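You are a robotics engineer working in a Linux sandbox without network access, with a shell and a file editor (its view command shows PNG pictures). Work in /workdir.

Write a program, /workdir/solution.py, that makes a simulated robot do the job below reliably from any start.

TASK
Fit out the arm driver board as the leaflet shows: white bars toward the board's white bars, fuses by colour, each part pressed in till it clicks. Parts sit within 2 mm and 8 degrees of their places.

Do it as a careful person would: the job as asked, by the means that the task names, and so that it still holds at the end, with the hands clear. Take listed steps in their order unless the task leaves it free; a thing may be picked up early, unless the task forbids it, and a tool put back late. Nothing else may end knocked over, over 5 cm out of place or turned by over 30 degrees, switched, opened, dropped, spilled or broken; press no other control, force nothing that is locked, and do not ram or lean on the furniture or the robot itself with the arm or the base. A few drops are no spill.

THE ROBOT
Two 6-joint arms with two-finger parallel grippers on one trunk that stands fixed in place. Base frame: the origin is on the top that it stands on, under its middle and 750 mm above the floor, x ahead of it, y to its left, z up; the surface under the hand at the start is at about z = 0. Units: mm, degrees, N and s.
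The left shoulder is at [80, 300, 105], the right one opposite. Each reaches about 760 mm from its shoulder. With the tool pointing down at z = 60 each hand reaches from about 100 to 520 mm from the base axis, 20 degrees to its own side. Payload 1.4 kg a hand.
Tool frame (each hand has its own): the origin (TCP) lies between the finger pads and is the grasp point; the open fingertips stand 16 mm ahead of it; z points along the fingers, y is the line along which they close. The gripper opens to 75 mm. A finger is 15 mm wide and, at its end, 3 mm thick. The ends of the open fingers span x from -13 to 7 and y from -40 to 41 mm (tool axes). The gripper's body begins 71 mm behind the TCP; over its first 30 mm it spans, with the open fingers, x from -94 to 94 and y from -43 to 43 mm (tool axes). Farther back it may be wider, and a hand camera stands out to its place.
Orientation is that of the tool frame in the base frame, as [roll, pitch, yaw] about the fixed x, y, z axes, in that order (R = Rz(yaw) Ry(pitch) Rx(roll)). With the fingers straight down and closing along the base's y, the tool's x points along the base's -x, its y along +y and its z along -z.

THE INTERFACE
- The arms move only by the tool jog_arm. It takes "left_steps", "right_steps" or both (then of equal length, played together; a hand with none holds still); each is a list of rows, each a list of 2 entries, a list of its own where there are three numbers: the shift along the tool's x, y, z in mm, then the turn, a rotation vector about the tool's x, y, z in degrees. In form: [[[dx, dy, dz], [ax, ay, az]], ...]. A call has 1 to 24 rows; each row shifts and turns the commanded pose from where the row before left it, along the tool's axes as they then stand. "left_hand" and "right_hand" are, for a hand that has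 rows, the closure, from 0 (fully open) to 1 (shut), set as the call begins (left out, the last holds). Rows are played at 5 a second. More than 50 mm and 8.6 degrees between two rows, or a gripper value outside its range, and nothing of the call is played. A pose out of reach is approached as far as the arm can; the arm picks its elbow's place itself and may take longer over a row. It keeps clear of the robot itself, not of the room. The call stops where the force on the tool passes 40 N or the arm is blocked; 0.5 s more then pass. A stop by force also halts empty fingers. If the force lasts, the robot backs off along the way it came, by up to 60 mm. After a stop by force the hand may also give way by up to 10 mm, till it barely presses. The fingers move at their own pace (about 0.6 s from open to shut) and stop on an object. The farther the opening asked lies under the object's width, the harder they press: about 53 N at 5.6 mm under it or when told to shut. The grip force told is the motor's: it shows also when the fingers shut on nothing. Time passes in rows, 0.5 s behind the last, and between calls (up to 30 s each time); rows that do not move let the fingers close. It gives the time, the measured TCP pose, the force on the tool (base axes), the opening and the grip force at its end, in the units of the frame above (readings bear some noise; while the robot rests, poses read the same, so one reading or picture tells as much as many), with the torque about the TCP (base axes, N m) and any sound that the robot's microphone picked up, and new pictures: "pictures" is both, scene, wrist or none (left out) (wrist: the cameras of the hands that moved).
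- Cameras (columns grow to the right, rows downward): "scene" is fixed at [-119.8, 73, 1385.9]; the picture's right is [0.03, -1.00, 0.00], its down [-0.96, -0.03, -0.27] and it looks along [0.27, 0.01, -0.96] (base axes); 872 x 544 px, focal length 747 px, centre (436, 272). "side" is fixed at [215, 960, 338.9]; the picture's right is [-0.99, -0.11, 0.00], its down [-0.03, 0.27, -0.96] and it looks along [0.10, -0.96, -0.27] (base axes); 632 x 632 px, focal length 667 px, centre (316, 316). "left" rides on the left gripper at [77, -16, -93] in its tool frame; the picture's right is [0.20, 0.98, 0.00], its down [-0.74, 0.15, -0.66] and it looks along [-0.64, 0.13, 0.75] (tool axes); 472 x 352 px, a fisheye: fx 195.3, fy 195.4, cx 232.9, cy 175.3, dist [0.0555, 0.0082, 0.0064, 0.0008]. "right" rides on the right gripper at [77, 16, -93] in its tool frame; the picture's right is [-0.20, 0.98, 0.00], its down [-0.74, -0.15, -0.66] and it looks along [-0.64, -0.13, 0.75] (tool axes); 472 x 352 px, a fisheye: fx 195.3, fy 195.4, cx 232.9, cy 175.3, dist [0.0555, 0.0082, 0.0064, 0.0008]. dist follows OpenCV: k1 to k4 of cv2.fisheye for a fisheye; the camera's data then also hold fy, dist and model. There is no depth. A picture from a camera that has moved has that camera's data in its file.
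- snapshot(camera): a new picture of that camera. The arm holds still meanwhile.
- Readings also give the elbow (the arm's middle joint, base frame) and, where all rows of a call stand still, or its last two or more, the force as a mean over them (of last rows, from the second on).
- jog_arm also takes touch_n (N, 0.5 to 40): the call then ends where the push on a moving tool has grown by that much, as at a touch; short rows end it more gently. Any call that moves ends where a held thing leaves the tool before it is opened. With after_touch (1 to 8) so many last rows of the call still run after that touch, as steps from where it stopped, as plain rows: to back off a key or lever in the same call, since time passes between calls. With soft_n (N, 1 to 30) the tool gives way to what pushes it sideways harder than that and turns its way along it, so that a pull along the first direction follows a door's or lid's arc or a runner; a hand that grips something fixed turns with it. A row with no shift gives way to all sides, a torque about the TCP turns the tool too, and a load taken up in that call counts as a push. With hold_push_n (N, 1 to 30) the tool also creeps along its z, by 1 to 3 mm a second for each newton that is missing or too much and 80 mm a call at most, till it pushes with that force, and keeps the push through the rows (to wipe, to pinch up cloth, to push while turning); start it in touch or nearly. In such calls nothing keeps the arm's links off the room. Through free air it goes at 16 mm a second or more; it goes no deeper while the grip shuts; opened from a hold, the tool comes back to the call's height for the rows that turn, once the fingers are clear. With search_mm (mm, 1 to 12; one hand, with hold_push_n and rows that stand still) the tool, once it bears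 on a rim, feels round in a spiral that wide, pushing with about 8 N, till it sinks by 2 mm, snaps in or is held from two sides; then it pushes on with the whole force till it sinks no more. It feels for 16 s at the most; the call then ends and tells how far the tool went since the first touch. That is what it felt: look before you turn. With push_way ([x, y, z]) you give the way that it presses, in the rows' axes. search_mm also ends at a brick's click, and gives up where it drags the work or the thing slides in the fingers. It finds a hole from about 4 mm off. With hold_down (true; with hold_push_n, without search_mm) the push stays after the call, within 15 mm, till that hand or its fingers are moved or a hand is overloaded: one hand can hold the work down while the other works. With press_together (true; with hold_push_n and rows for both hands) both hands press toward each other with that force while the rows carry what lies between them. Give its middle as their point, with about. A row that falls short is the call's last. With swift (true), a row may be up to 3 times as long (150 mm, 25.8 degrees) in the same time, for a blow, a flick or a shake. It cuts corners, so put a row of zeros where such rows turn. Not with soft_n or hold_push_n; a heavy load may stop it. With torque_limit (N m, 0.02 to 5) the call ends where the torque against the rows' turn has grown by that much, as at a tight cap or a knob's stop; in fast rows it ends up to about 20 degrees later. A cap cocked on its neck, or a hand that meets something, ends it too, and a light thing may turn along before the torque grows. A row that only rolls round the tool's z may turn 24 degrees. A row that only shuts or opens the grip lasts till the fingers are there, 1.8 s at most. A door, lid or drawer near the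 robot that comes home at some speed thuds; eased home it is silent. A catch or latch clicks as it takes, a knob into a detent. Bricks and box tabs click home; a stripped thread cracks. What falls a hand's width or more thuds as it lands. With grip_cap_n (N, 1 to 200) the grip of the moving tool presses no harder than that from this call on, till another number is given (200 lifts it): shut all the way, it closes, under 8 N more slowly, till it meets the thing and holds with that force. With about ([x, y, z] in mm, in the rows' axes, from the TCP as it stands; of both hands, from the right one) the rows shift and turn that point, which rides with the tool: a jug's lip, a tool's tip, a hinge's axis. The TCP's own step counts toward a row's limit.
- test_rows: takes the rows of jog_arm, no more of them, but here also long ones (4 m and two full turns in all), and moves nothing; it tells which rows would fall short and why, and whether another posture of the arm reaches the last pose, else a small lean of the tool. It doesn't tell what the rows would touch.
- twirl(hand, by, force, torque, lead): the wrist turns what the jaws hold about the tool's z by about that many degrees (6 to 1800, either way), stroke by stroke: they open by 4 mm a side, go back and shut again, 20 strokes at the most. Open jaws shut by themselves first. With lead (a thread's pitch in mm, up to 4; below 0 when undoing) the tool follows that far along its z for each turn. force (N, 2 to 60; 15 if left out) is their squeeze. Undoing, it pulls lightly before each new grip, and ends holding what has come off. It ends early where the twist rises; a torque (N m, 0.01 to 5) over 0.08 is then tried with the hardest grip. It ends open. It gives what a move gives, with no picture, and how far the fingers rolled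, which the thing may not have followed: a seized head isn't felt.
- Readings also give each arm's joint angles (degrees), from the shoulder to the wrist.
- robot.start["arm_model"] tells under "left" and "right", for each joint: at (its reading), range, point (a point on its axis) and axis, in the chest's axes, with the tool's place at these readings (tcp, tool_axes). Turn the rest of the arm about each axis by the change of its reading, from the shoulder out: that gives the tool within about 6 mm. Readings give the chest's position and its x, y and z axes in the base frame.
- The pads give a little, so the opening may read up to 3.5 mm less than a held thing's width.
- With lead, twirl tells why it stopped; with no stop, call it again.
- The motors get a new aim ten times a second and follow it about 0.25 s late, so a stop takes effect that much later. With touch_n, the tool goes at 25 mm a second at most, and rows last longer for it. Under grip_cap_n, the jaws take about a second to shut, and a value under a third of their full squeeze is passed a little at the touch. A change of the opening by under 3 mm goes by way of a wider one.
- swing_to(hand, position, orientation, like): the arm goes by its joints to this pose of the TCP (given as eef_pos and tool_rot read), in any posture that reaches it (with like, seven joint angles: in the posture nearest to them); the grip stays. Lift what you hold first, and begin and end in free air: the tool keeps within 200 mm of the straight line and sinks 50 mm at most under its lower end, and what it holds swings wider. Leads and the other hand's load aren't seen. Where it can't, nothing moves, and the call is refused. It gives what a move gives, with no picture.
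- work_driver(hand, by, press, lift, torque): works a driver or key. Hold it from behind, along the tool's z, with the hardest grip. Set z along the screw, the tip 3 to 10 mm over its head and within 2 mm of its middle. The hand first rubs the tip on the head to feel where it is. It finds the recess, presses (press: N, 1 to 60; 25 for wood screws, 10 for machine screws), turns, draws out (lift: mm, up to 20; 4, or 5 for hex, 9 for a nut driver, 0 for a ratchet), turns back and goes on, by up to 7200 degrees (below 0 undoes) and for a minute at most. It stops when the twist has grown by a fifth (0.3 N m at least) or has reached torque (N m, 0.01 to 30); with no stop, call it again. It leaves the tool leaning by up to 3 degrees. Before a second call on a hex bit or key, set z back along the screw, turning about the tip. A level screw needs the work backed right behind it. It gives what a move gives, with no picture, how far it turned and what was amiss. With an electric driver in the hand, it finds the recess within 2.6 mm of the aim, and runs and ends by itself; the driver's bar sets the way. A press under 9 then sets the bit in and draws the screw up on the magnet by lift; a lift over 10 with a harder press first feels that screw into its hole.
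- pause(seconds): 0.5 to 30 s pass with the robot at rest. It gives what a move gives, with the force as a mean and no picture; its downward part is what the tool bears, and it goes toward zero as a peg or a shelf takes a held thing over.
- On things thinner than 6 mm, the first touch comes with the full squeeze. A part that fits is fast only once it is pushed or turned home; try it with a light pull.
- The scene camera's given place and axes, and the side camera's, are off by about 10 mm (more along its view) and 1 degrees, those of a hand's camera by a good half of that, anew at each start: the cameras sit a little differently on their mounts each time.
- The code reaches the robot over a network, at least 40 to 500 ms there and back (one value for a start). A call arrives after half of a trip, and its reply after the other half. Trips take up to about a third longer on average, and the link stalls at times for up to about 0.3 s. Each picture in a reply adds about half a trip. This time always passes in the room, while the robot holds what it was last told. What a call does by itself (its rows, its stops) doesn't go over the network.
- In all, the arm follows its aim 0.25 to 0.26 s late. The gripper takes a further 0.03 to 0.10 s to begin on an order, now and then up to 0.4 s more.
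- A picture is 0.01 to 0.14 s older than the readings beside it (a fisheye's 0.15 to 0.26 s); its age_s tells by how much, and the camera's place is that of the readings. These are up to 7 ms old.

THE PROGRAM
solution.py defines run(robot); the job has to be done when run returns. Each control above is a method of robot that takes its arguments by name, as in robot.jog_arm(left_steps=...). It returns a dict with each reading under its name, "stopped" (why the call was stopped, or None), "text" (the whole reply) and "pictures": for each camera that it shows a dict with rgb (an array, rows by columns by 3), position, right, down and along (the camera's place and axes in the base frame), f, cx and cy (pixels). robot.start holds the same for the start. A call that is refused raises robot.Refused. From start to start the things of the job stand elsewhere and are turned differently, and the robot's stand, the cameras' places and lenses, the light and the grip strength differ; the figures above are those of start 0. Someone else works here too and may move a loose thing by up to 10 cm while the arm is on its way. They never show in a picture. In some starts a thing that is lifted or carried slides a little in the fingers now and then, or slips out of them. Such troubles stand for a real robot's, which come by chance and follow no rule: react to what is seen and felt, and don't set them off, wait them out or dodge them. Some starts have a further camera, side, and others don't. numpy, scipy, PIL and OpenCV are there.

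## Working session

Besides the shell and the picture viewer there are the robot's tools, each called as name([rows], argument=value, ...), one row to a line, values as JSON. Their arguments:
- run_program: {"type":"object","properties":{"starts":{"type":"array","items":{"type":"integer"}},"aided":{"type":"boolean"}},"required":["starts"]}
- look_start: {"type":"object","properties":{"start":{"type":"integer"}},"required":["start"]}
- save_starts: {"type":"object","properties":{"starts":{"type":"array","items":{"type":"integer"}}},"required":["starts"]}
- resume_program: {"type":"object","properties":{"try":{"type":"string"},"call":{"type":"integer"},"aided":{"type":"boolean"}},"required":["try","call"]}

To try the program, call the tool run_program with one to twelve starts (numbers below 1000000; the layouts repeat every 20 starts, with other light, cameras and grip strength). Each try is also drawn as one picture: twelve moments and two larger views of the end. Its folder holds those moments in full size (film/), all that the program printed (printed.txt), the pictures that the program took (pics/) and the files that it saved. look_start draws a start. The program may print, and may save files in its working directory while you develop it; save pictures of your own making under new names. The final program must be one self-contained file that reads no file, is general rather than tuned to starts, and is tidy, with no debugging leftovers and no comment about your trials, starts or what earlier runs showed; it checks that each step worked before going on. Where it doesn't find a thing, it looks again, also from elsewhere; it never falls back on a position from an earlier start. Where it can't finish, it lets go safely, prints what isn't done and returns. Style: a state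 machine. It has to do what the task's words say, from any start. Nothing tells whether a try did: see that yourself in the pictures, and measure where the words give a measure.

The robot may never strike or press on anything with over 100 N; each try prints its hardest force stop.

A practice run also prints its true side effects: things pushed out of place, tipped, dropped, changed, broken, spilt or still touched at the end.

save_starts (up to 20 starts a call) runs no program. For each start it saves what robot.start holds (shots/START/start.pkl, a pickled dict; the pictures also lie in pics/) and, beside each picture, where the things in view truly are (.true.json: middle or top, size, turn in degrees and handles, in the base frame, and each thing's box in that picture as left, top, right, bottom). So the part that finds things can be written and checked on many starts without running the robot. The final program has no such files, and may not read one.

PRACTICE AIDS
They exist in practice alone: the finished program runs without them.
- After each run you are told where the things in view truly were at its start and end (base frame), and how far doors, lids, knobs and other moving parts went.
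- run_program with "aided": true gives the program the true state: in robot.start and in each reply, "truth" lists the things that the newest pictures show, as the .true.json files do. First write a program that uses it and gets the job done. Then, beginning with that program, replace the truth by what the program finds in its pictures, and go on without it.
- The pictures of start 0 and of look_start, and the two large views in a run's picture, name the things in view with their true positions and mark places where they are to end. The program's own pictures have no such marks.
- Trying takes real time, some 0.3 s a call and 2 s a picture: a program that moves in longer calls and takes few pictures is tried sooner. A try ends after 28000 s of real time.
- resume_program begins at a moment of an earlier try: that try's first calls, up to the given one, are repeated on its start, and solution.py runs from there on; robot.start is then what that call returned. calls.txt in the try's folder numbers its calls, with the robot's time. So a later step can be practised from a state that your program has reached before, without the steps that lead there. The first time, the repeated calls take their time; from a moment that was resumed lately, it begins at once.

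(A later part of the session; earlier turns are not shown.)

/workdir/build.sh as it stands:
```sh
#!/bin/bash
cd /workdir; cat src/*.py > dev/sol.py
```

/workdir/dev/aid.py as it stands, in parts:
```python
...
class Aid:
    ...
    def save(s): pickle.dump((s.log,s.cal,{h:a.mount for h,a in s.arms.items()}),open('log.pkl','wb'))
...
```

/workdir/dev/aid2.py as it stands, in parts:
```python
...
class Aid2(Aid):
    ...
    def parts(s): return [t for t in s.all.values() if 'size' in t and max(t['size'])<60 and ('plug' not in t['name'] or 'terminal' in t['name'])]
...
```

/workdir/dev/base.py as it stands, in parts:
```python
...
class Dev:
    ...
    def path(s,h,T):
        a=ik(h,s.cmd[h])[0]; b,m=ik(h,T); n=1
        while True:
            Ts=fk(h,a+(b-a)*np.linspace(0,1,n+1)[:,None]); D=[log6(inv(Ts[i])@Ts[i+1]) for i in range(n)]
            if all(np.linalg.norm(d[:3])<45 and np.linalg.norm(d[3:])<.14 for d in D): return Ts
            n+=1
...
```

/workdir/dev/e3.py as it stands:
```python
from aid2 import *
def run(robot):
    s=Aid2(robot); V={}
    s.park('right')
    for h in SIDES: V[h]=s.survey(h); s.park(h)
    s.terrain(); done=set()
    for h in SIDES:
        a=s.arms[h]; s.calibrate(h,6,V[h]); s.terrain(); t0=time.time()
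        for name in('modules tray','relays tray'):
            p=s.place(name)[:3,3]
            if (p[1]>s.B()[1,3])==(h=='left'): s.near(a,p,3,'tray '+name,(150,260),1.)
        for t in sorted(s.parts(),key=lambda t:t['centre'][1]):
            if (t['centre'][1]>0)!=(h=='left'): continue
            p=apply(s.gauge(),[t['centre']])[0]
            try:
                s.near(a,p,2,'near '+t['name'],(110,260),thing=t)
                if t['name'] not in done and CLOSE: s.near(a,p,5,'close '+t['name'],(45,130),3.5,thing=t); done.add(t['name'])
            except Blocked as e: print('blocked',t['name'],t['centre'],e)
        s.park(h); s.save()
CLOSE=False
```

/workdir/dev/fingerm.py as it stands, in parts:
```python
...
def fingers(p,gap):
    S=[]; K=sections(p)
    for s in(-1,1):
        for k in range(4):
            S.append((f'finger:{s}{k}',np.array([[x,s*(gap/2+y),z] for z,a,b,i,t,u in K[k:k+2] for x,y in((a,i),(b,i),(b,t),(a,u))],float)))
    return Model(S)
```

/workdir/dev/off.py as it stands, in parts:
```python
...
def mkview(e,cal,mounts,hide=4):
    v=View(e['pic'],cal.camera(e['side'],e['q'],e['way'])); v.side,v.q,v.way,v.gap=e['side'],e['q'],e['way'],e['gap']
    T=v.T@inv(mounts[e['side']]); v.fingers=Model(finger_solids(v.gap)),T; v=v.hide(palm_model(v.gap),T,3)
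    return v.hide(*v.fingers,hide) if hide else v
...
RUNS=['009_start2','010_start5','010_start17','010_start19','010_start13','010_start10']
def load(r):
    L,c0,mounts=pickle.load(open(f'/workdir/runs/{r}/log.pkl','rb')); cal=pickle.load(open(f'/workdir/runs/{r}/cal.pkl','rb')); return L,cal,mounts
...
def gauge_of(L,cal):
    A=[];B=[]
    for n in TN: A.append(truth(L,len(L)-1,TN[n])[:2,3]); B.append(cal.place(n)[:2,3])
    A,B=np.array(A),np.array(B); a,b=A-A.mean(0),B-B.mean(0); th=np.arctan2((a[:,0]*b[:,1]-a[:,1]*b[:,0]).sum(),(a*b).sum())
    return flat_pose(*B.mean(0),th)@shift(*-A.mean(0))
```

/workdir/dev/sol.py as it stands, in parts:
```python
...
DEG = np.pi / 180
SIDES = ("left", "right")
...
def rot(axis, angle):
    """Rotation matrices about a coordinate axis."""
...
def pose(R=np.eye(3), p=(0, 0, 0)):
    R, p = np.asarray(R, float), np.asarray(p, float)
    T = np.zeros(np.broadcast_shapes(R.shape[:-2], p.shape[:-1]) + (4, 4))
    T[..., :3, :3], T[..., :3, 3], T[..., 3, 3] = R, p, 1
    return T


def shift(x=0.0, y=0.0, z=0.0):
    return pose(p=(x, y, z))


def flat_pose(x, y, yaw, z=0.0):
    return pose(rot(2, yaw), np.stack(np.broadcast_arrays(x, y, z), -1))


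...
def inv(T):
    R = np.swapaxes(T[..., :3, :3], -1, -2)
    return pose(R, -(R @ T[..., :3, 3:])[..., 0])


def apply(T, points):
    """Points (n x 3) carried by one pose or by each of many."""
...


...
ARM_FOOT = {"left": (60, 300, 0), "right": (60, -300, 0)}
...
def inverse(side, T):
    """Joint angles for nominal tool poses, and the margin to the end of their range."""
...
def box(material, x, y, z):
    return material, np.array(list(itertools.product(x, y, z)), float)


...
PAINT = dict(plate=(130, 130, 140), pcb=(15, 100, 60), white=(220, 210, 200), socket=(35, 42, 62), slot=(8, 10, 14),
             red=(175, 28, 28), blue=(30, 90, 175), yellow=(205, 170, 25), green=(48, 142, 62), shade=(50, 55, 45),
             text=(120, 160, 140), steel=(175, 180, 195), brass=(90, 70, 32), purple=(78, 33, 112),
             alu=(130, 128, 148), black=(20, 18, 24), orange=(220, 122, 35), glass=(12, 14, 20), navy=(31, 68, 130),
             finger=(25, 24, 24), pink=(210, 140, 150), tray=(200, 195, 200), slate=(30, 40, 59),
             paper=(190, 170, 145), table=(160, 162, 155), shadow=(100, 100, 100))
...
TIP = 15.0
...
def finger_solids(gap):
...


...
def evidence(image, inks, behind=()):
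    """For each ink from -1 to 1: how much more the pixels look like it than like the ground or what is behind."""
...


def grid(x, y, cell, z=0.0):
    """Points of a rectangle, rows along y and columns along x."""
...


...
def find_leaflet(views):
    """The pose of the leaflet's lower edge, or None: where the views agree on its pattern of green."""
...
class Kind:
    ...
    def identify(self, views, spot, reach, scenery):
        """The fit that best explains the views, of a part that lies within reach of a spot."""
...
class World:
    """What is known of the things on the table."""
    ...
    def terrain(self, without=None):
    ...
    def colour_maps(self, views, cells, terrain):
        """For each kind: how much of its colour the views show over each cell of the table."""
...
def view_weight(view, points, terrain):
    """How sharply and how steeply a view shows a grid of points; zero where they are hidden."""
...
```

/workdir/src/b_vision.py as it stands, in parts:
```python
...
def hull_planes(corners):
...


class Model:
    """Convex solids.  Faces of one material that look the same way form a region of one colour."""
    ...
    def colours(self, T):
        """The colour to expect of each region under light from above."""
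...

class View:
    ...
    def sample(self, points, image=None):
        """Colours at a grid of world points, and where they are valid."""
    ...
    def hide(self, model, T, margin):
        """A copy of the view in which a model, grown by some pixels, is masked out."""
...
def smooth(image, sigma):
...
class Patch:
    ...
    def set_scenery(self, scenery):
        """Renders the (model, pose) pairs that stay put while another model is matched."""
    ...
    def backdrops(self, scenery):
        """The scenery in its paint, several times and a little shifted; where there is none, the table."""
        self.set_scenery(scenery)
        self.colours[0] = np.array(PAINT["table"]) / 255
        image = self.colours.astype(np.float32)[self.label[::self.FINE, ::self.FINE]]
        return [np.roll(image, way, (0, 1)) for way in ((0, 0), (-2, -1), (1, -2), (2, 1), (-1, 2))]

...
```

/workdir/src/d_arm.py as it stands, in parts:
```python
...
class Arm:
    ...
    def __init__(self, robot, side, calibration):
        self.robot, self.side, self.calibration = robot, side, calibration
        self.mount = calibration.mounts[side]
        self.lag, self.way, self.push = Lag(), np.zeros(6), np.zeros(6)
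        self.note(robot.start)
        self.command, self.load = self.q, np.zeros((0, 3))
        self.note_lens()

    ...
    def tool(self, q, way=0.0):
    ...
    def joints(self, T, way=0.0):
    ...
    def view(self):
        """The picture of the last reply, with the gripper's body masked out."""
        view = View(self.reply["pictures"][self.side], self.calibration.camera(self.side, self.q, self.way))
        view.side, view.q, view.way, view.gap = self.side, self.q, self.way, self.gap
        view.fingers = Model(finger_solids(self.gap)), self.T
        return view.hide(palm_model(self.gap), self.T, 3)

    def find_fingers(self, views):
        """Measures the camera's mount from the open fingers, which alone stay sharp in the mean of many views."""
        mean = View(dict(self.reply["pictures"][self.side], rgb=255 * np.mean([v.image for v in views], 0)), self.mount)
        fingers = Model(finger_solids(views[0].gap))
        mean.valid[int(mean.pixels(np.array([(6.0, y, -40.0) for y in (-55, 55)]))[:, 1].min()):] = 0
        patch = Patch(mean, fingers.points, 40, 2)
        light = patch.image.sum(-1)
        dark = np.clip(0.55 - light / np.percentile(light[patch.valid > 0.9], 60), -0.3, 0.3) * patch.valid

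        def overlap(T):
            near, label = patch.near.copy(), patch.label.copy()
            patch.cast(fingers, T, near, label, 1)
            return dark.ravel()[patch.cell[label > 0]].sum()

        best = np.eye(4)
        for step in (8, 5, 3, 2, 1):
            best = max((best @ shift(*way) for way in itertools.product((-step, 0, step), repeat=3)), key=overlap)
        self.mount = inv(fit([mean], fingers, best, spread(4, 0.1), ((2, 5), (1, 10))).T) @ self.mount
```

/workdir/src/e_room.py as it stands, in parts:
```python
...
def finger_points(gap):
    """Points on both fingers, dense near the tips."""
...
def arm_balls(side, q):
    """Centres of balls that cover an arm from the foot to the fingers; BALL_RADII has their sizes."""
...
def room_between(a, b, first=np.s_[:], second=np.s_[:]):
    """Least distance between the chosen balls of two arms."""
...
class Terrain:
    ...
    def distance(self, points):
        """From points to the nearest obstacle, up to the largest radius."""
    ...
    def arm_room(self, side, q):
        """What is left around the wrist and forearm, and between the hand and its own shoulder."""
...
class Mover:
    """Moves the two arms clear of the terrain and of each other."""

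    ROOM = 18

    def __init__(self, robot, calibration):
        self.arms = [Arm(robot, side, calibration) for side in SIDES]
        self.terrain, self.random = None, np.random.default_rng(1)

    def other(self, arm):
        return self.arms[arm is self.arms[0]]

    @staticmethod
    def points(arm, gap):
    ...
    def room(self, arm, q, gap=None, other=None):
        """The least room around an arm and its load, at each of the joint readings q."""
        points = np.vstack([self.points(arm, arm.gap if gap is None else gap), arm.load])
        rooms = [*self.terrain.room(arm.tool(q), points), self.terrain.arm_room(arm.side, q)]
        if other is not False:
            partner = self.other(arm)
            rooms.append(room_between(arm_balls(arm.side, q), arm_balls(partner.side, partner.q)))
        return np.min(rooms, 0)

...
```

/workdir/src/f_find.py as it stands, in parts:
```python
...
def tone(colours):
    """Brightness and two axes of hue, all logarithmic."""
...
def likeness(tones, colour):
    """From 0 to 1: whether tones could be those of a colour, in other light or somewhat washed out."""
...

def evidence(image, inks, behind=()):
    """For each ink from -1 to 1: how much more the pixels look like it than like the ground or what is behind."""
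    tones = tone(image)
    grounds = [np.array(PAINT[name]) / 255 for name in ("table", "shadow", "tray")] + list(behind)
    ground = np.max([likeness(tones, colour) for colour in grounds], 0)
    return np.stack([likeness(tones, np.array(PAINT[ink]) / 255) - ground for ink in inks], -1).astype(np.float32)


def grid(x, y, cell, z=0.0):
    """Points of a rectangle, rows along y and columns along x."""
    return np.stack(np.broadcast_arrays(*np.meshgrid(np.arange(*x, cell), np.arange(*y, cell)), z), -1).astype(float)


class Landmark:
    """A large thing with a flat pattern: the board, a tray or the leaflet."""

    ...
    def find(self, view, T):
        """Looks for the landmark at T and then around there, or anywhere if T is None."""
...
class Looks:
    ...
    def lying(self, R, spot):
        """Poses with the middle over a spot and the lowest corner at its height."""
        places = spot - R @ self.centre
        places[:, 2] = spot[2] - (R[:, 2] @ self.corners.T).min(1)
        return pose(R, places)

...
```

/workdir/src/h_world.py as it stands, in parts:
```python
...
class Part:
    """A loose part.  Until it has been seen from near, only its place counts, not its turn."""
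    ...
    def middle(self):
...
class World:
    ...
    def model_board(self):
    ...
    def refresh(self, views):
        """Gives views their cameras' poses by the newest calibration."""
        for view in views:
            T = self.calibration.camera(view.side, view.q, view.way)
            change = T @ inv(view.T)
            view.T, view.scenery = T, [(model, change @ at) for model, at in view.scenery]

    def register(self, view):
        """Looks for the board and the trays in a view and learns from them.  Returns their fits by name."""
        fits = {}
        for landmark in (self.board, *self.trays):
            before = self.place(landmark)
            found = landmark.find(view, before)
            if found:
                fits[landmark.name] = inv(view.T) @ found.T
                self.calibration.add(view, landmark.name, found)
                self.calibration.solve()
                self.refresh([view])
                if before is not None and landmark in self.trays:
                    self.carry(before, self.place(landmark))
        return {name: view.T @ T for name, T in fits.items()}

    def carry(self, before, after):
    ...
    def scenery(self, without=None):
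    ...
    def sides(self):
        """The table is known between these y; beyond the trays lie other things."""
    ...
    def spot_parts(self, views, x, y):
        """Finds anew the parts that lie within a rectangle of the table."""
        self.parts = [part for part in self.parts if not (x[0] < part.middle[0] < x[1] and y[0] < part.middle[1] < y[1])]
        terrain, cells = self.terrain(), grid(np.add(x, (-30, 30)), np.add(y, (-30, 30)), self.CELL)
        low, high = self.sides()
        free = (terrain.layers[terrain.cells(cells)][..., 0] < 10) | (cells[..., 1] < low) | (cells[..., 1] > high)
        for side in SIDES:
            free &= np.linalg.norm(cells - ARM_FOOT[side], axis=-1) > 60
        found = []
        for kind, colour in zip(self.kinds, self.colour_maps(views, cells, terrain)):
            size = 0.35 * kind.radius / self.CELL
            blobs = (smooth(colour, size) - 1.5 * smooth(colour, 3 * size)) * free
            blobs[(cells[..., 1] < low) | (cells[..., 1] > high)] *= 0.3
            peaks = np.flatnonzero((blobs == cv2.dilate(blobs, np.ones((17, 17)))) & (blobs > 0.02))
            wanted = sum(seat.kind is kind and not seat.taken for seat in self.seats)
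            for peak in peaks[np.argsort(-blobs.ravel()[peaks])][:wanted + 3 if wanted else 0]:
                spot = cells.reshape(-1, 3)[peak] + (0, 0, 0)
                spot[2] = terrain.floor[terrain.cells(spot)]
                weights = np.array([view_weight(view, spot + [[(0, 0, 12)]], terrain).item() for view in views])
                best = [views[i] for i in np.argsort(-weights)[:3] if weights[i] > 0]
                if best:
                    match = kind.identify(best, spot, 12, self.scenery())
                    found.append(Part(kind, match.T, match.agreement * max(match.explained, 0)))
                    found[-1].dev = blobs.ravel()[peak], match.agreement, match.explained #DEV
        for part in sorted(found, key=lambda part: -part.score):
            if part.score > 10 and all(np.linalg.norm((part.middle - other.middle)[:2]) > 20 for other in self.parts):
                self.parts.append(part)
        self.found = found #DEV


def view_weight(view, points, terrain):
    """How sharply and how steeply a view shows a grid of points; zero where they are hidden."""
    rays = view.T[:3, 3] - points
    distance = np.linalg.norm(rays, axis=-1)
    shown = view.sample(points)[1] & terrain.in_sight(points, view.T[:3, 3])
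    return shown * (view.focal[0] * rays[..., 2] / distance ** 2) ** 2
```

```bash
cd /workdir; export OMP_NUM_THREADS=1 OPENBLAS_NUM_THREADS=1; cat > tmp/l2.py <<'EOF'
import sys; sys.path.insert(0,'/workdir/dev')
from off import *
ims=[]
for r in RUNS[1:4]:
    L,cal,mounts=load(r); Gg=gauge_of(L,cal); W=World(cal)
    V=[mkview(e,cal,mounts) for e in L if e['tag'] in('survey','board','tray')]; W.leaflet=find_leaflet(V); ter=W.terrain()
    t=[t for e in L for t in e['truth'] if 'processor' in t['name']][0]; c=apply(Gg,[t['centre']])[0]
    cells=grid((c[0]-60,c[0]+60),(c[1]-60,c[1]+60),3.); m=W.colour_maps(V,cells,ter)[1]; ims.append(cv2.resize(np.dstack([m]*3)*400,(160,160)))
    w=np.array([view_weight(v,c+[[(0,0,0)]],ter).item() for v in V]); print(np.sort(w)[::-1][:8])
    for i in np.argsort(-w)[:4]:
        im=V[i].sample(grid((c[0]-60,c[0]+60),(c[1]-60,c[1]+60),.75,14))[0]; ims.append(im.clip(0,1)**.8*255); E=evidence(im,W.kinds[1].colours).max(-1); ims.append(np.dstack([E]*3)*127+128)
save('a',ims,9)
EOF
python tmp/l2.py
```

```text
[0.55 0.48 0.46 0.29 0.12 0.06 0.03 0.03]
[0.77 0.41 0.32 0.04 0.03 0.02 0.   0.  ]
[0.24 0.23 0.21 0.17 0.14 0.11 0.11 0.1 ]
```

View /workdir/tmp/a.png

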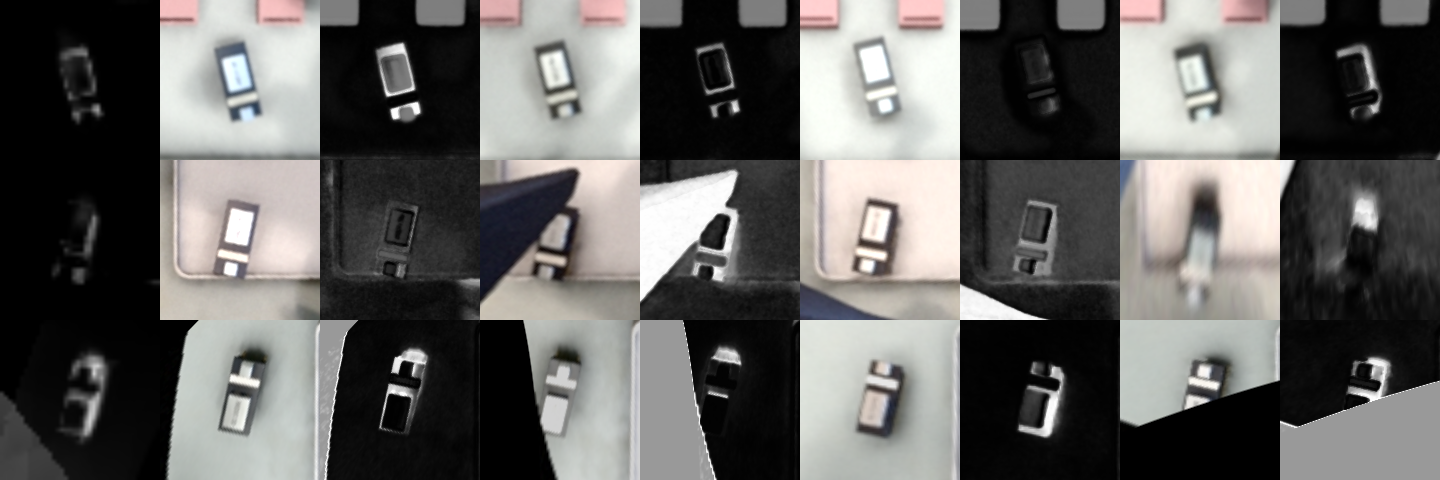

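```bash
cd /workdir; export OMP_NUM_THREADS=1 OPENBLAS_NUM_THREADS=1; python - <<'EOF'
s=open('src/f_find.py').read()
a=s.index('def evidence('); b=s.index('def grid(')
s=s[:a]+'''def evidence(image, inks, behind=()):
    """For each ink from -1 to 1: how much more the pixels look like it than like the ground or what is behind.

    Grey is taken for shadow where it is wide, and for slate under a sheen where it is narrow.
    """
    tones = tone(image)
    like = {name: likeness(tones, np.array(PAINT[name]) / 255) for name in {*inks, "table", "tray", "shadow"}}
    narrow = np.clip(4 * cv2.morphologyEx(tones[..., 0], cv2.MORPH_BLACKHAT, np.ones((13, 13))) - 1, 0, 1)
    like["slate"] = np.maximum(like.get("slate", 0), narrow)
    ground = np.max([like[name] for name in ("table", "tray", "shadow")], 0) * (1 - narrow)
    ground = np.max([ground] + [likeness(tones, colour) for colour in behind], 0)
    return np.stack([like[ink] - ground for ink in inks], -1).astype(np.float32)


'''+s[b:]
open('src/f_find.py','w').write(s)
s=open('src/b_vision.py').read()
s=s.replace('''        """The scenery in its paint, several times and a little shifted; where there is none, the table."""
        self.set_scenery(scenery)
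        self.colours[0] = np.array(PAINT["table"]) / 255
''','''        """The scenery in its paint, several times and a little shifted; white where there is none."""
        self.set_scenery(scenery)
        self.colours[0] = 1
''')
open('src/b_vision.py','w').write(s)
s=open('src/h_world.py').read()
a=s.index('        found = []\n'); b=s.index('def view_weight')
s=s[:a]+'''        self.found = [] #DEV
        for kind, colour in list(zip(self.kinds, self.colour_maps(views, cells, terrain)))[::-1]:
            for part in self.parts:
                free &= np.linalg.norm((cells - part.middle)[..., :2], axis=-1) > part.kind.radius + 3
            size = 0.35 * kind.radius / self.CELL
            blobs = (smooth(colour * free, size) - 1.5 * smooth(colour * free, 3 * size)) * free
            blobs[(cells[..., 1] < low) | (cells[..., 1] > high)] *= 0.3
            peaks = np.flatnonzero((blobs == cv2.dilate(blobs, np.ones((17, 17)))) & (blobs > 0.02))
            wanted = sum(seat.kind is kind and not seat.taken for seat in self.seats)
            found = [self.check_spot(kind, views, cells.reshape(-1, 3)[peak], blobs.ravel()[peak], terrain)
                     for peak in peaks[np.argsort(-blobs.ravel()[peaks])][:wanted + 2 if wanted else 0]]
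            self.found += found #DEV
            found = sorted(found, key=lambda part: -part.score)
            for k, part in enumerate(found):
                if part.score > (4 if k < wanted else 0.4 * found[wanted - 1].score + 15) and not self.near(part.middle, 20):
                    self.parts.append(part)

    def check_spot(self, kind, views, spot, strength, terrain):
        """A part at a spot that has its colour, scored by how well its model suits the best views."""
        spot = np.r_[spot[:2], terrain.floor[terrain.cells(spot)]]
        weights = np.array([view_weight(view, spot + [[(0, 0, 12)]], terrain).item() for view in views])
        best = [views[i] for i in np.argsort(-weights)[:3] if weights[i] > 0.25 * weights.max()]
        if not best:
            return Part(kind, shift(*spot), 0)
        match = kind.identify(best, spot, 12, self.scenery())
        part = Part(kind, match.T, strength * max(match.agreement, 0) * match.explained)
        part.dev = strength, match.agreement, match.explained #DEV
        return part

    def near(self, point, reach):
        return [part for part in self.parts if np.linalg.norm((part.middle - point)[:2]) < reach]


'''+s[b:]
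open('src/h_world.py','w').write(s)
EOF
./build.sh; sed -i "s/%p.dev/%getattr(p,'dev',(0,0,0))/" tmp/l.py
(python tmp/l.py 0 1 2 > tmp/o0 2>&1 & python tmp/l.py 3 4 5 > tmp/o1 2>&1; wait); cat tmp/o0 tmp/o1 | grep -v -E 'yellow  |plug  '
```

```text
009_start2 27.1s 13
    displa  *0.22/0.70/1136(3) 0.17/0.68/295[99,-377] 0.15/0.29/104[purple dr]
    proces  *0.25/0.77/1526(3) 0.14/0.34/457[49,-230] 0.23/0.57/46[blue disp]
    driver  *0.15/0.85/970(1) *0.16/0.86/757(2) *0.20/0.80/614(1) *0.09/0.51/369(2) 0.02/0.66/465[black pro] 0.03/0.46/264[black pro]
    red fu  *0.34/0.82/523(3) 0.06/0.52/291[black pro] 0.04/0.58/279[88,-392]
    blue f  *0.39/0.80/449(3) 0.18/0.43/234[black pro] 0.13/0.53/251[black pro]
    relay  *0.37/0.85/730(3) *0.19/0.75/947(2) 0.07/0.22/222[purple dr] 0.09/0.10/5[yellow fu]
010_start5 22.8s 13
    displa  *0.24/0.63/856(2) 0.15/0.57/303[198,178] 0.18/0.31/335[88,-371]
    proces  *0.16/0.93/2460(2) 0.17/0.70/394[84,-372] 0.21/0.36/161[blue disp]
    driver  *0.27/0.87/554(1) *0.16/0.87/652(1) *0.14/0.84/680(1) *0.08/0.77/646(2)
    red fu  *0.27/0.73/440(8) 0.04/0.56/217[92,-213] 0.03/0.47/185[97,-256]
    blue f  *0.34/0.68/394(2) 0.19/0.54/321[blue disp] 0.09/0.58/143[purple dr]
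    relay  *0.25/0.85/778(2) *0.25/0.71/686(1) 0.09/0.32/118[yellow fu] 0.04/0.23/134[554,-153]
010_start17 25.5s 13
    displa  *0.35/0.90/1242(2) 0.18/0.47/450[82,-371] 0.16/0.18/241[248,21]
    proces  *0.20/0.91/2116(3) 0.35/0.52/345[blue disp] 0.16/0.75/500[79,-371]
    driver  *0.17/0.85/781(1) *0.17/0.85/700(1) *0.17/0.93/627(1) *0.08/0.90/782(3) 0.02/0.70/530[black pro] 0.02/0.47/333[black pro]
    red fu  *0.31/0.89/381(2) 0.08/0.60/376[purple dr] 0.07/0.61/257[335,-396]
    blue f  *0.37/0.66/398(3) 0.10/0.48/243[blue disp] 0.05/0.44/4[350,-32]
    relay  *0.30/0.79/639(3) *0.27/0.28/522(2) 0.05/0.41/243[purple dr] 0.11/0.27/63[yellow fu]
010_start19 23.4s 13
    displa  *0.36/0.77/1115(3) 0.15/0.30/513[79,215] 0.15/0.50/47[78,-409]
    proces  *0.21/0.81/1574(2) 0.15/0.68/447[93,222] 0.36/0.24/59[blue disp]
    driver  *0.17/0.85/733(1) *0.15/0.84/701(2) *0.17/0.83/519(1) *0.15/0.84/579(1) 0.02/0.74/373[80,214] 0.02/0.73/142[83,-397]
    red fu  *0.33/0.87/458(2) 0.03/0.55/184[purple dr] 0.03/0.58/169[96,-396]
    blue f  *0.45/0.66/354(2) 0.15/0.64/157[blue disp] 0.07/0.39/200[purple dr]
    relay  *0.36/0.83/687(2) *0.33/0.82/657(3) 0.02/0.23/239[red fuse] 0.08/0.18/65[yellow fu]
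010_start13 23.9s 13
    displa  *0.34/0.74/851(3) 0.17/0.78/372[97,-367] 0.17/0.34/85[351,-388]
    proces  *0.22/0.80/2039(1) 0.33/0.55/209[blue disp] 0.18/0.44/477[82,-372]
    driver  *0.20/0.83/837(1) *0.21/0.90/739(2) *0.23/0.80/623(2) *0.13/0.78/628(2) 0.03/0.45/335[black pro] 0.02/0.64/326[91,-372]
    red fu  *0.25/0.61/322(2) 0.11/0.40/371[429,-391] 0.10/0.59/263[353,-385]
    blue f  *0.30/0.54/301(3) 0.21/0.26/81[blue disp] 0.08/0.23/54[462,-79]
    relay  *0.38/0.86/755(3) *0.33/0.85/533(2) 0.03/0.26/147[431,-387] 0.06/0.02/78[yellow fu]
010_start10 27.9s 14
    displa  *0.22/0.88/1253(2) 0.19/0.49/242[black pro] 0.15/0.59/238[508,-338]
    proces  *0.26/0.74/327[70,-236] *0.24/0.39/519[81,-371] 0.24/0.39/126[blue disp]
    driver  *0.16/0.86/902(1) *0.21/0.84/604(1) *0.19/0.82/662(1) *0.21/0.73/665(2) 0.04/0.18/374[83,-380] 0.04/0.37/137[81,-236]
    red fu  *0.34/0.88/575(3) 0.11/0.41/234[263,90] 0.09/0.34/116[338,97]
    blue f  *0.36/0.78/410(2) 0.07/0.54/266[blue disp] 0.04/0.59/246[black pro]
    relay  *0.24/0.84/768(2) *0.23/0.73/562(5) 0.08/0.18/32[yellow fu] 0.02/0.13/-18[428,97]
```

```bash
cd /workdir; df -h . | tail -1; du -sh runs; ls runs/010_start5 runs/010_start5/pics | head -24; head -8 runs/010_start5/calls.txt | cut -c1-200; cat use.sh solution.py; sed -n 1,30p dev/aid.py; grep -n "sound\|click" -r runs/006_start2/printed.txt | head -3; python - <<'EOF'
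import pickle,glob
d=pickle.load(open(glob.glob('/workdir/shots/*/start.pkl')[0],'rb')); print(d.keys())
EOF
```

```text
/dev/vda        252G  2.9G   79G   4% /
654M	runs
runs/010_start5:
cal.pkl
calls.txt
film
film.png
log.pkl
pics
printed.txt
solution.py

runs/010_start5/pics:
000_left.json
000_left.png
000_right.json
000_right.png
000_scene.json
000_scene.png
000_side.json
000_side.png
004_left.json
004_left.png
006_left.json
006_left.png
007_left.json
1 0.9 s swing_to
2 1.7 s swing_to
3 4.1 s jog_arm
4 5.7 s jog_arm
5 10.3 s jog_arm
6 12.2 s jog_arm
7 15.3 s jog_arm
8 18.4 s jog_arm
#!/bin/bash
printf "import sys\nsys.path.insert(0,'/workdir/dev')\nfrom $1 import run\n" > /workdir/solution.py
import sys
sys.path.insert(0,'/workdir/dev')
from e3 import run
from sol import *
import pickle, time
np.set_printoptions(precision=2,suppress=True,linewidth=170)
D6=lambda T:log6(T)/spread(1,1)
HANDP=np.array([[x,y,z] for x in(-94,0) for y in(-50,50) for z in(-57,-100)]+[[x,y,16] for x in(-13,7) for y in(-40,40)]+[[94,y,-85] for y in(-32,32)]+[[-70,y,-40] for y in (-60,60)])
def mask_body(view,fingers=True):
    poly=[np.array([[171,146],[60,258],[95,310],[110,352],[345,352],[372,298],[295,165],[282,168],[265,292],[160,292]])] if fingers else [np.array([[40,262],[95,352],[400,352],[400,262]])]
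    m=np.zeros(view.valid.shape,np.uint8); cv2.fillPoly(m,poly,1)
    if fingers: m=cv2.dilate(m,np.ones((25,25),np.uint8))
    if view.side=='right': m=m[:,::-1]
    view.valid=view.valid*(1-m)
class Rob:
    """records truth and replies"""
    def __init__(s,robot): s.robot=robot; s.start=robot.start; s.Refused=robot.Refused; s.truth={}; s.take(robot.start)
    def take(s,r):
        s.last=r.get('truth') or []
        for t in s.last: s.truth[(t['name'],)]=t
    def __getattr__(s,name):
        def call(**k):
            r=getattr(s.robot,name)(**k); s.take(r)
            for key in r:
                if not any(key.endswith(x) for x in ('stopped','text','time_s','eef_pos','tool_rot','force','torque','gap','angles','elbow','position','axes','pictures','truth','taken')) and 'allow' not in key: print('   !',key,':',str(r[key])[:200])
            if r.get('stopped'): print('   ! stopped',r['stopped'])
            return r
        return call
class Aid:
    def __init__(s,robot):
        s.robot=Rob(robot); s.things=list(robot.start['truth']); s.log=[]
        s.cal=Calibration({h:given_mount(robot.start,h) for h in SIDES}); s.arms={h:Arm(s.robot,h,s.cal) for h in SIDES}
        s.k=s.cal.new_place(s.true_board()); s.rng=np.random.default_rng(0); s.fing={h:[] for h in SIDES}
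dict_keys(['stopped', 'text', 'time_s', 'left_eef_pos', 'left_tool_rot', 'left_force', 'left_wrist_torque', 'left_finger_gap', 'left_gripper_force', 'left_joint angles', 'left_elbow', 'right_eef_pos', 'right_tool_rot', 'right_force', 'right_wrist_torque', 'right_finger_gap', 'right_gripper_force', 'right_joint angles', 'right_elbow', 'chest position', 'chest axes', 'pictures', 'arm_model'])
```

```bash
cd /workdir; python - <<'EOF'
s=open('src/h_world.py').read()
s=s.replace('''        for side in SIDES:
            free &= np.linalg.norm(cells - ARM_FOOT[side], axis=-1) > 60
''','''        for side in SIDES:
            free &= (abs(cells - ARM_FOOT[side])[..., :2] > (52, 108)).any(-1)
''')
s=s.replace('''    def register(self, view):
        """Looks for the board and the trays in a view and learns from them.  Returns their fits by name."""
        fits = {}
        for landmark in (self.board, *self.trays):
            before = self.place(landmark)
            found = landmark.find(view, before)
            if found:
                fits[landmark.name] = inv(view.T) @ found.T
''','''    def register(self, view):
        """Looks for the board and the trays in a view and learns from them."""
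        for landmark in (self.board, *self.trays):
            before = self.place(landmark)
            found = landmark.find(view.hide(*view.fingers, 4 if view.sure else 12), before)
            if found:
''').replace('''        return {name: view.T @ T for name, T in fits.items()}
''','')
s=s.replace('''            change = T @ inv(view.T)
            view.T, view.scenery = T, [(model, change @ at) for model, at in view.scenery]
''','''            view.T, view.fingers = T, (view.fingers[0], T @ inv(view.T) @ view.fingers[1])
''')
open('src/h_world.py','w').write(s)
s=open('src/d_arm.py').read()
s=s.replace("        view.fingers = Model(finger_solids(self.gap)), self.T\n","        view.fingers, view.sure = (Model(finger_solids(self.gap)), self.T), self.measured\n")
s=s.replace("        self.mount = calibration.mounts[side]\n","        self.mount, self.measured = calibration.mounts[side], False\n")
s=s.replace("((2, 5), (1, 10))).T) @ self.mount\n","((2, 5), (1, 10))).T) @ self.mount\n        self.measured = True\n")
open('src/d_arm.py','w').write(s)
s=open('src/e_room.py').read()
s=s.replace('''        rooms = [*self.terrain.room(arm.tool(q), points), self.terrain.arm_room(arm.side, q)]
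''','''        beside, above = self.terrain.room(arm.tool(q), points)
        rooms = [beside, above - self.STRAY, self.terrain.arm_room(arm.side, q)]
''').replace('''    ROOM = 18
''','''    ROOM = 18
    STRAY = 22  # is added over the floor, for parts that are not where they were seen
''')
open('src/e_room.py','w').write(s)
s=open('dev/off.py').read()
s=s.replace("v.fingers=Model(finger_solids(v.gap)),T;","v.fingers=Model(finger_solids(v.gap)),T; v.sure=True;")
open('dev/off.py','w').write(s)
EOF
cat > src/i_plan.py <<'EOF'


# ------------------------------------------------------------------- planning

BACK, UP = shift(z=-45), shift(z=40)


def lean_of(T):
    """How far a tool is from pointing straight down."""
    return np.arccos(np.clip(-T[..., 2, 2], -1, 1))


@dataclass
class Hold:
    """An arm's grasp on a part at some place, and an opening of the fingers that has room there."""
    arm: Arm
    grasp: Grasp
    gap: float
    cost: float


@dataclass
class Plan:
    """A part is picked and brought to a goal: its seat, by way of a handover if there is a station, or a free place."""
    cost: float
    pick: Hold
    put: Hold
    goal: np.ndarray
    seat: Seat = None
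    station: np.ndarray = None


def hand_solids(side, gap):
    y = -16 if side == "left" else 16
    return finger_solids(gap) + [box("finger", (-94, 14), (-48, 48), (-135, -62)),
                                 box("finger", (60, 110), (y - 21, y + 21), (-135, -78))]


def distance_to(solids, points):
    """From points to convex solids; never more than the true distance."""
    return np.min([(points @ planes[:, :3].T + planes[:, 3]).max(1) for planes in solids], 0)


class Planner:
    """Chooses grasps, and the way by which a part gets to its seat."""

    HANDOVER, SET_DOWN = 3.0, 2.5

    def __init__(self, mover, world):
        self.mover, self.world, self.random, self.hands = mover, world, mover.random, {}

    def reach(self, arm, poses):
        """Joint readings for tool poses, and their least margin there and on the ways in and out."""
        q, margins = arm.joints(np.array([poses, poses @ BACK, UP @ poses]))
        return q[0], margins.min(0)

    def holds(self, arm, grasps, T, inserting=False):
        """Those of the grasps with which an arm can take or leave a part at T."""
        terrain, holds = self.mover.terrain, []
        poses = T @ np.array([grasp.T for grasp in grasps])
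        steep = np.flatnonzero(lean_of(poses) < (33 if inserting else 48) * DEG)
        for i, q, margin in zip(steep, *self.reach(arm, poses[steep])) if len(steep) else ():
            if margin < 0.05 or terrain.arm_room(arm.side, q) < 5:
                continue
            way = np.array([poses[i], poses[i] @ shift(z=-8), poses[i] @ shift(z=-20), shift(z=12) @ poses[i]])
            options = []
            for play, cost in ((7, 0), (4.5, 0.4)) if inserting else ((12, 0), (8, 0.2), (5, 0.8)):
                gap = grasps[i].width + play
                beside, above = terrain.room(way, np.vstack([self.mover.points(arm, gap), finger_points(grasps[i].width)]))
                if beside.min() > -0.2 and above.min() > -0.4:
                    options.append((cost + 0.4 * max(3 - beside.min(), 0), gap))
            if options:
                cost, gap = min(options)
                cost += grasps[i].cost + (1 + 2 * inserting) * 2 * lean_of(poses[i]) ** 2 + 5 * max(0.25 - margin, 0)
                holds.append(Hold(arm, grasps[i], gap, cost))
        return sorted(holds, key=lambda hold: hold.cost)

    def seatings(self, seats):
        """Every way to stand at one of the seats with a part in hand: (seat, the part's pose, hold)."""
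        board, options = self.world.place(self.world.board), []
        for seat, arm in itertools.product(seats, self.mover.arms):
            for T in [seat.T] if seat.kind.keyed else [seat.T, seat.T @ flat_pose(0, 0, np.pi)]:
                options += [(seat, T, hold) for hold in self.holds(arm, seat.kind.grasps, board @ T, True)]
        return options

    def hand(self, side, gap):
        if (side, gap) not in self.hands:
            self.hands[side, gap] = [hull_planes(corners) for _, corners in hand_solids(side, gap)]
        return self.hands[side, gap]

    def hands_apart(self, giver, taker):
        """The room between two hands at one part, as one comes and the other goes."""
        rooms = []
        for a, b in ((giver, taker), (taker, giver)):
            points = np.vstack([self.mover.points(b.arm, b.grasp.width + 9), finger_points(b.grasp.width)])
            points = apply(inv(a.grasp.T) @ b.grasp.T, np.vstack([points, points - (0, 0, 12)]))
            need = 0.04 * np.linalg.norm(points - (0, 0, TIP), axis=1)
            rooms += [(distance_to(self.hand(a.arm.side, a.grasp.width + play), points) - need).min() for play in (0, 9)]
        return min(rooms)

    def station(self, giver, taker):
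        """A pose in free air at which two arms can both hold a part, or None."""
        count, mover = 3000, self.mover
        stations = pose(Rotation.random(count, self.random).as_matrix(),
                        self.random.uniform((200, -170, 100), (430, 170, 190), (count, 3)))
        for hold in (giver, taker):
            stations = stations[inverse(hold.arm.side, stations @ hold.grasp.T)[1] > 0.1]
        if not len(stations):
            return None
        balls, scores = [], np.inf
        for hold in (giver, taker):
            q, margins = hold.arm.joints(np.array([stations @ hold.grasp.T @ shift(z=-back) for back in (0, 80)]))
            room = np.min([mover.room(hold.arm, each, hold.grasp.width, False) for each in q], 0)
            scores = np.minimum(scores, np.minimum(margins.min(0), room / 70))
            balls.append(arm_balls(hold.arm.side, q[0]))
        apart = np.minimum(room_between(*balls, first=ARM_BALLS), room_between(*balls, second=ARM_BALLS))
        scores = np.minimum(scores, apart / 70)
        return stations[scores.argmax()] if scores.max() > 0.12 else None

    def to_seat(self, picks, seatings, limit=np.inf):
        """The cheapest plan, under a limit, that leads from one of the picks to one of the seatings."""
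        plans = []
        for pick, (seat, goal, put) in itertools.product(picks, seatings):
            if pick.arm is put.arm:
                if pick.grasp is put.grasp:
                    plans.append(Plan(pick.cost + put.cost, pick, put, goal, seat))
            elif pick.grasp.T[:3, 2] @ put.grasp.T[:3, 2] < 0.3:
                plans.append(Plan(pick.cost + put.cost + self.HANDOVER, pick, put, goal, seat))
        best, rooms, failures = None, {}, 0
        for plan in sorted(plans, key=lambda plan: plan.cost):
            if plan.cost >= limit or len(rooms) > 400 or failures > 12:
                break
            if plan.pick.arm is not plan.put.arm:
                pair = id(plan.pick), id(plan.put.grasp)
                if pair in rooms:
                    continue
                rooms[pair] = self.hands_apart(plan.pick, plan.put)
                plan.cost += 0.6 * max(3 - rooms[pair], 0)
                if rooms[pair] < 0.8 or plan.cost >= limit:
                    continue
                plan.station = self.station(plan.pick, plan.put)
                if plan.station is None:
                    failures += 1
                    continue
            best, limit = plan, plan.cost
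        return best

    def free_places(self, kind, T, count=1500):
        """Random poses on free ground for a part that lies or is held at T, stood upright if it nearly is."""
        terrain, R = self.mover.terrain, T[:3, :3]
        if kind.keyed and R[2, 2] > np.cos(40 * DEG):
            R = np.eye(3)
        spots = self.random.uniform((140, -380, 0), (470, 380, 0), (count, 3))
        spots[:, 2] = terrain.floor[terrain.cells(spots)]
        room = terrain.distance(spots) - kind.radius
        spots = spots[room > 10]
        return kind.looks.lying(rot(2, self.random.uniform(-np.pi, np.pi, len(spots))) @ R, spots)

    def by_set_down(self, kind, T, picks, seatings, limit):
        """The cheapest plan that first moves a part to a place from which it can go to a seat."""
        places, best, tried = self.free_places(kind, T), None, 0
        for place in places[np.argsort(abs(places[:, 1, 3]) + abs(places[:, 0, 3] - 260) + self.random.uniform(0, 250, len(places)))]:
            moves = [(pick.cost + put.cost + self.SET_DOWN, pick, put) for pick in picks[:12]
                     for put in self.holds(pick.arm, [pick.grasp], place)]
            if moves:
                cost, pick, put = min(moves, key=lambda move: move[0])
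                onward = self.to_seat([hold for arm in self.mover.arms for hold in self.holds(arm, kind.grasps, place)],
                                      seatings, limit - cost)
                if onward:
                    best = Plan(cost + onward.cost, pick, put, place)
                    limit = best.cost
                tried += 1
                if tried >= (14 if best else 40):
                    break
        return best

    def plan(self, part, seats, banned=()):
        """The cheapest plan for a part, or None."""
        grasps = [grasp for grasp in part.kind.grasps if not any(grasp is other for other in banned)]
        picks = sorted((hold for arm in self.mover.arms for hold in self.holds(arm, grasps, part.T)),
                       key=lambda hold: hold.cost)
        seatings = self.seatings(seats)
        direct = self.to_seat(picks, seatings)
        limit = direct.cost if direct else np.inf
        least = self.SET_DOWN + 1 + self.HANDOVER * (part.T[2, 2] < 0.7)
        if picks and seatings and limit > least + picks[0].cost + min(hold.cost for *_, hold in seatings):
            return self.by_set_down(part.kind, part.T, picks, seatings, limit) or direct
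        return direct
EOF
sed -i 's/^SHOULDER_BALLS, WRIST_BALLS, HAND_BALLS = .*/SHOULDER_BALLS, WRIST_BALLS, ARM_BALLS, HAND_BALLS = np.s_[:8], np.s_[9:16], np.s_[:17], np.s_[16:]/' src/e_room.py
python - <<'EOF'
s=open('/workdir/src/f_find.py').read()
s=s.replace("places[:, 2] = spot[2] - (R","places[:, 2] = spot[..., 2] - (R")
open('/workdir/src/f_find.py','w').write(s)
EOF
./build.sh; export OMP_NUM_THREADS=1 OPENBLAS_NUM_THREADS=1; cat > tmp/p.py <<'EOF'
import sys; sys.path.insert(0,'/workdir/dev')
from off import *
import os
class FR:
    start=pickle.load(open(__import__('glob').glob('/workdir/shots/*/start.pkl')[0],'rb'))
def desc(p):
    if p is None: return 'NONE'
    h=lambda x:'%s w%.0f g%.0f c%.1f'%(x.arm.side[0],x.grasp.width,x.gap-x.grasp.width,x.cost)
    return '%.1f %s | %s | %s'%(p.cost,'hand' if p.station is not None else 'seat' if p.seat else 'down %s'%p.goal[:2,3].round(),h(p.pick),h(p.put))
if __name__=='__main__':
  for r in [RUNS[int(a)] for a in sys.argv[1:]]:
    L,cal,mounts=load(r); W=World(cal); f=f'tmp/W_{r}.pkl'
    if not os.path.exists(f):
        V=[mkview(e,cal,mounts) for e in L if e['tag'] in('survey','board','tray')]; W.leaflet=find_leaflet(V); lo,hi=W.sides(); W.spot_parts(V,(70,620),(lo-80,hi+80)); pickle.dump((W.leaflet,[(p.kind.name,p.T) for p in W.parts]),open(f,'wb'))
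    W.leaflet,ps=pickle.load(open(f,'rb')); K={k.name:k for k in W.kinds}; W.parts=[Part(K[n],T,1,True) for n,T in ps]
    mv=Mover(FR,cal); pl=Planner(mv,W); print(r,W.place(W.board)[:2,3],{k.name:len(k.grasps) for k in W.kinds[:0]})
    for a in mv.arms: a.mount=mounts[a.side]
    for seat in W.seats:
        p=[p for p in W.parts if p.kind is seat.kind][0]; m=p.middle; m[2]=0; ter=mv.terrain=W.terrain(p); p.T=shift(z=ter.floor[ter.cells(m)]-apply(p.T,p.kind.corners)[:,2].min())@p.T
        t0=time.time(); P=pl.plan(p,[seat]); print('  ',seat.kind.name[:6],p.middle[:2].round(),'%.0f'%(np.arccos(p.T[2,2])/DEG),desc(P),'%.1fs'%(time.time()-t0),flush=True)
        W.parts.remove(p); seat.taken=True; W.model_board()
EOF
(python tmp/p.py 0 1 > tmp/o0 2>&1 & python tmp/p.py 2 3 > tmp/o1 2>&1; wait); cat tmp/o0 tmp/o1
```

```text
009_start2 [311.16 -53.87] {}
   displa [414. 351.] 4 3.5 seat | l w34 g12 c1.5 | l w34 g7 c2.0 0.1s
   proces [470. 149.] 1 1.4 seat | l w24 g12 c0.1 | l w24 g7 c1.3 0.2s
   driver [255. 195.] 5 0.5 seat | l w17 g12 c0.1 | l w17 g7 c0.4 0.2s
   driver [304. 301.] 1 3.2 down [193.  31.] | l w17 g12 c0.0 | l w17 g12 c0.0 2.9s
   driver [179. -68.] 3 0.4 seat | r w17 g12 c0.0 | r w17 g7 c0.4 0.2s
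   driver [334.  58.] 103 3.5 hand | l w33 g12 c0.4 | r w17 g7 c0.1 0.1s
   red fu [ 239. -342.] 88 NONE 0.1s
   blue f [ 222. -427.] 114 NONE 0.1s
   yellow [ 188. -251.] 85 4.6 hand | r w18 g12 c0.5 | l w4 g7 c0.7 0.2s
   plug [ 330. -395.] 2 0.0 seat | r w14 g12 c0.0 | r w14 g7 c0.0 0.2s
   plug [ 446. -202.] 1 0.6 seat | r w22 g12 c0.4 | r w22 g7 c0.2 0.2s
   relay [ 195. -355.] 1 0.0 seat | r w16 g12 c0.0 | r w16 g7 c0.0 0.2s
   relay [479.  -9.] 0 4.4 down [199.  -8.] | l w22 g12 c1.3 | l w22 g12 c0.3 4.0s
010_start5 [250.63  51.27] {}
   displa [489. 311.] 1 NONE 0.1s
   proces [265. 403.] 2 2.7 seat | l w24 g12 c0.7 | l w24 g7 c2.0 0.3s
   driver [284. 306.] 178 3.7 hand | l w33 g12 c0.3 | r w17 g7 c0.4 0.3s
   driver [377. 421.] 4 0.0 seat | l w17 g12 c0.0 | l w17 g7 c0.0 0.3s
   driver [431. 219.] 2 2.2 seat | l w17 g8 c1.2 | l w17 g7 c1.0 0.3s
   driver [227. 299.] 2 0.0 seat | l w17 g12 c0.0 | l w17 g7 c0.0 0.3s
   red fu [ 209. -287.] 104 NONE 0.1s
   blue f [ 204. -350.] 81 NONE 0.2s
   yellow [ 237. -167.] 83 NONE 0.2s
   plug [101. -36.] 2 NONE 0.3s
   plug [ 421. -271.] 3 0.8 seat | r w14 g12 c0.2 | r w14 g7 c0.6 0.3s
   relay [ 119. -162.] 1 0.8 seat | r w16 g12 c0.2 | r w16 g7 c0.6 0.4s
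   relay [ 391. -115.] 1 3.3 down [387.  14.] | r w16 g12 c0.1 | r w16 g12 c0.2 4.5s
010_start17 [ 267.12 -105.14] {}
   displa [422. 285.] 1 3.3 seat | l w34 g12 c1.3 | l w34 g7 c2.0 0.1s
   proces [254. 284.] 3 1.6 seat | l w24 g12 c0.0 | l w24 g7 c1.6 0.2s
   driver [420. -48.] 1 0.5 seat | r w17 g12 c0.1 | r w17 g7 c0.4 0.2s
   driver [248.  88.] 5 0.7 seat | r w16 g12 c0.5 | r w16 g7 c0.2 0.3s
   driver [176. 185.] 1 2.2 seat | r w17 g12 c0.6 | r w17 g7 c1.6 0.2s
   driver [536. 263.] 106 3.7 hand | l w33 g12 c0.7 | r w17 g7 c0.0 0.1s
   red fu [ 222. -374.] 90 5.3 hand | r w18 g5 c1.3 | l w4 g7 c0.4 0.1s
   blue f [ 263. -498.] 88 4.8 hand | r w18 g8 c0.7 | l w4 g7 c0.7 0.2s
   yellow [ 232. -323.] 88 4.6 hand | r w18 g12 c0.5 | l w4 g7 c0.7 0.2s
   plug [ 471. -156.] 4 0.5 seat | r w22 g12 c0.3 | r w22 g7 c0.2 0.2s
   plug [ 423. -280.] 2 1.1 seat | r w22 g8 c0.9 | r w22 g7 c0.2 0.2s
   relay [ 434. -464.] 1 0.4 seat | r w22 g12 c0.2 | r w22 g7 c0.2 0.3s
   relay [ 461. -290.] 92 8.0 down [161. -49.] | r w22 g12 c0.7 | r w22 g12 c0.7 3.3s
010_start19 [293.21 -89.26] {}
   displa [304. 297.] 1 3.1 down [184. -60.] | l w34 g12 c0.1 | l w34 g12 c0.1 1.6s
   proces [152.  94.] 0 3.9 down [167. -52.] | r w24 g12 c0.1 | r w24 g12 c0.1 3.0s
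   driver [396. 116.] 3 0.5 seat | l w17 g12 c0.1 | l w17 g7 c0.4 0.2s
   driver [383. 204.] 4 1.0 seat | l w17 g12 c0.1 | l w17 g7 c0.9 0.2s
   driver [469. 145.] 5 3.1 seat | l w17 g12 c1.1 | l w17 g7 c1.9 0.2s
   driver [ 472. -157.] 3 1.0 seat | r w16 g12 c0.8 | r w16 g7 c0.2 0.2s
   red fu [ 172. -357.] 87 NONE 0.1s
   blue f [ 200. -420.] 121 NONE 0.1s
   yellow [ 233. -306.] 93 4.6 hand | r w18 g12 c0.6 | l w4 g7 c0.7 0.1s
   plug [ 436. -353.] 2 0.5 seat | r w22 g12 c0.3 | r w22 g7 c0.2 0.3s
   plug [413. -17.] 1 1.3 seat | r w22 g12 c1.1 | r w22 g7 c0.2 0.3s
   relay [ 332. -325.] 0 0.4 seat | r w22 g12 c0.2 | r w22 g7 c0.2 0.5s
   relay [ 242. -494.] 1 0.7 seat | r w22 g12 c0.2 | r w22 g7 c0.5 0.4s
```

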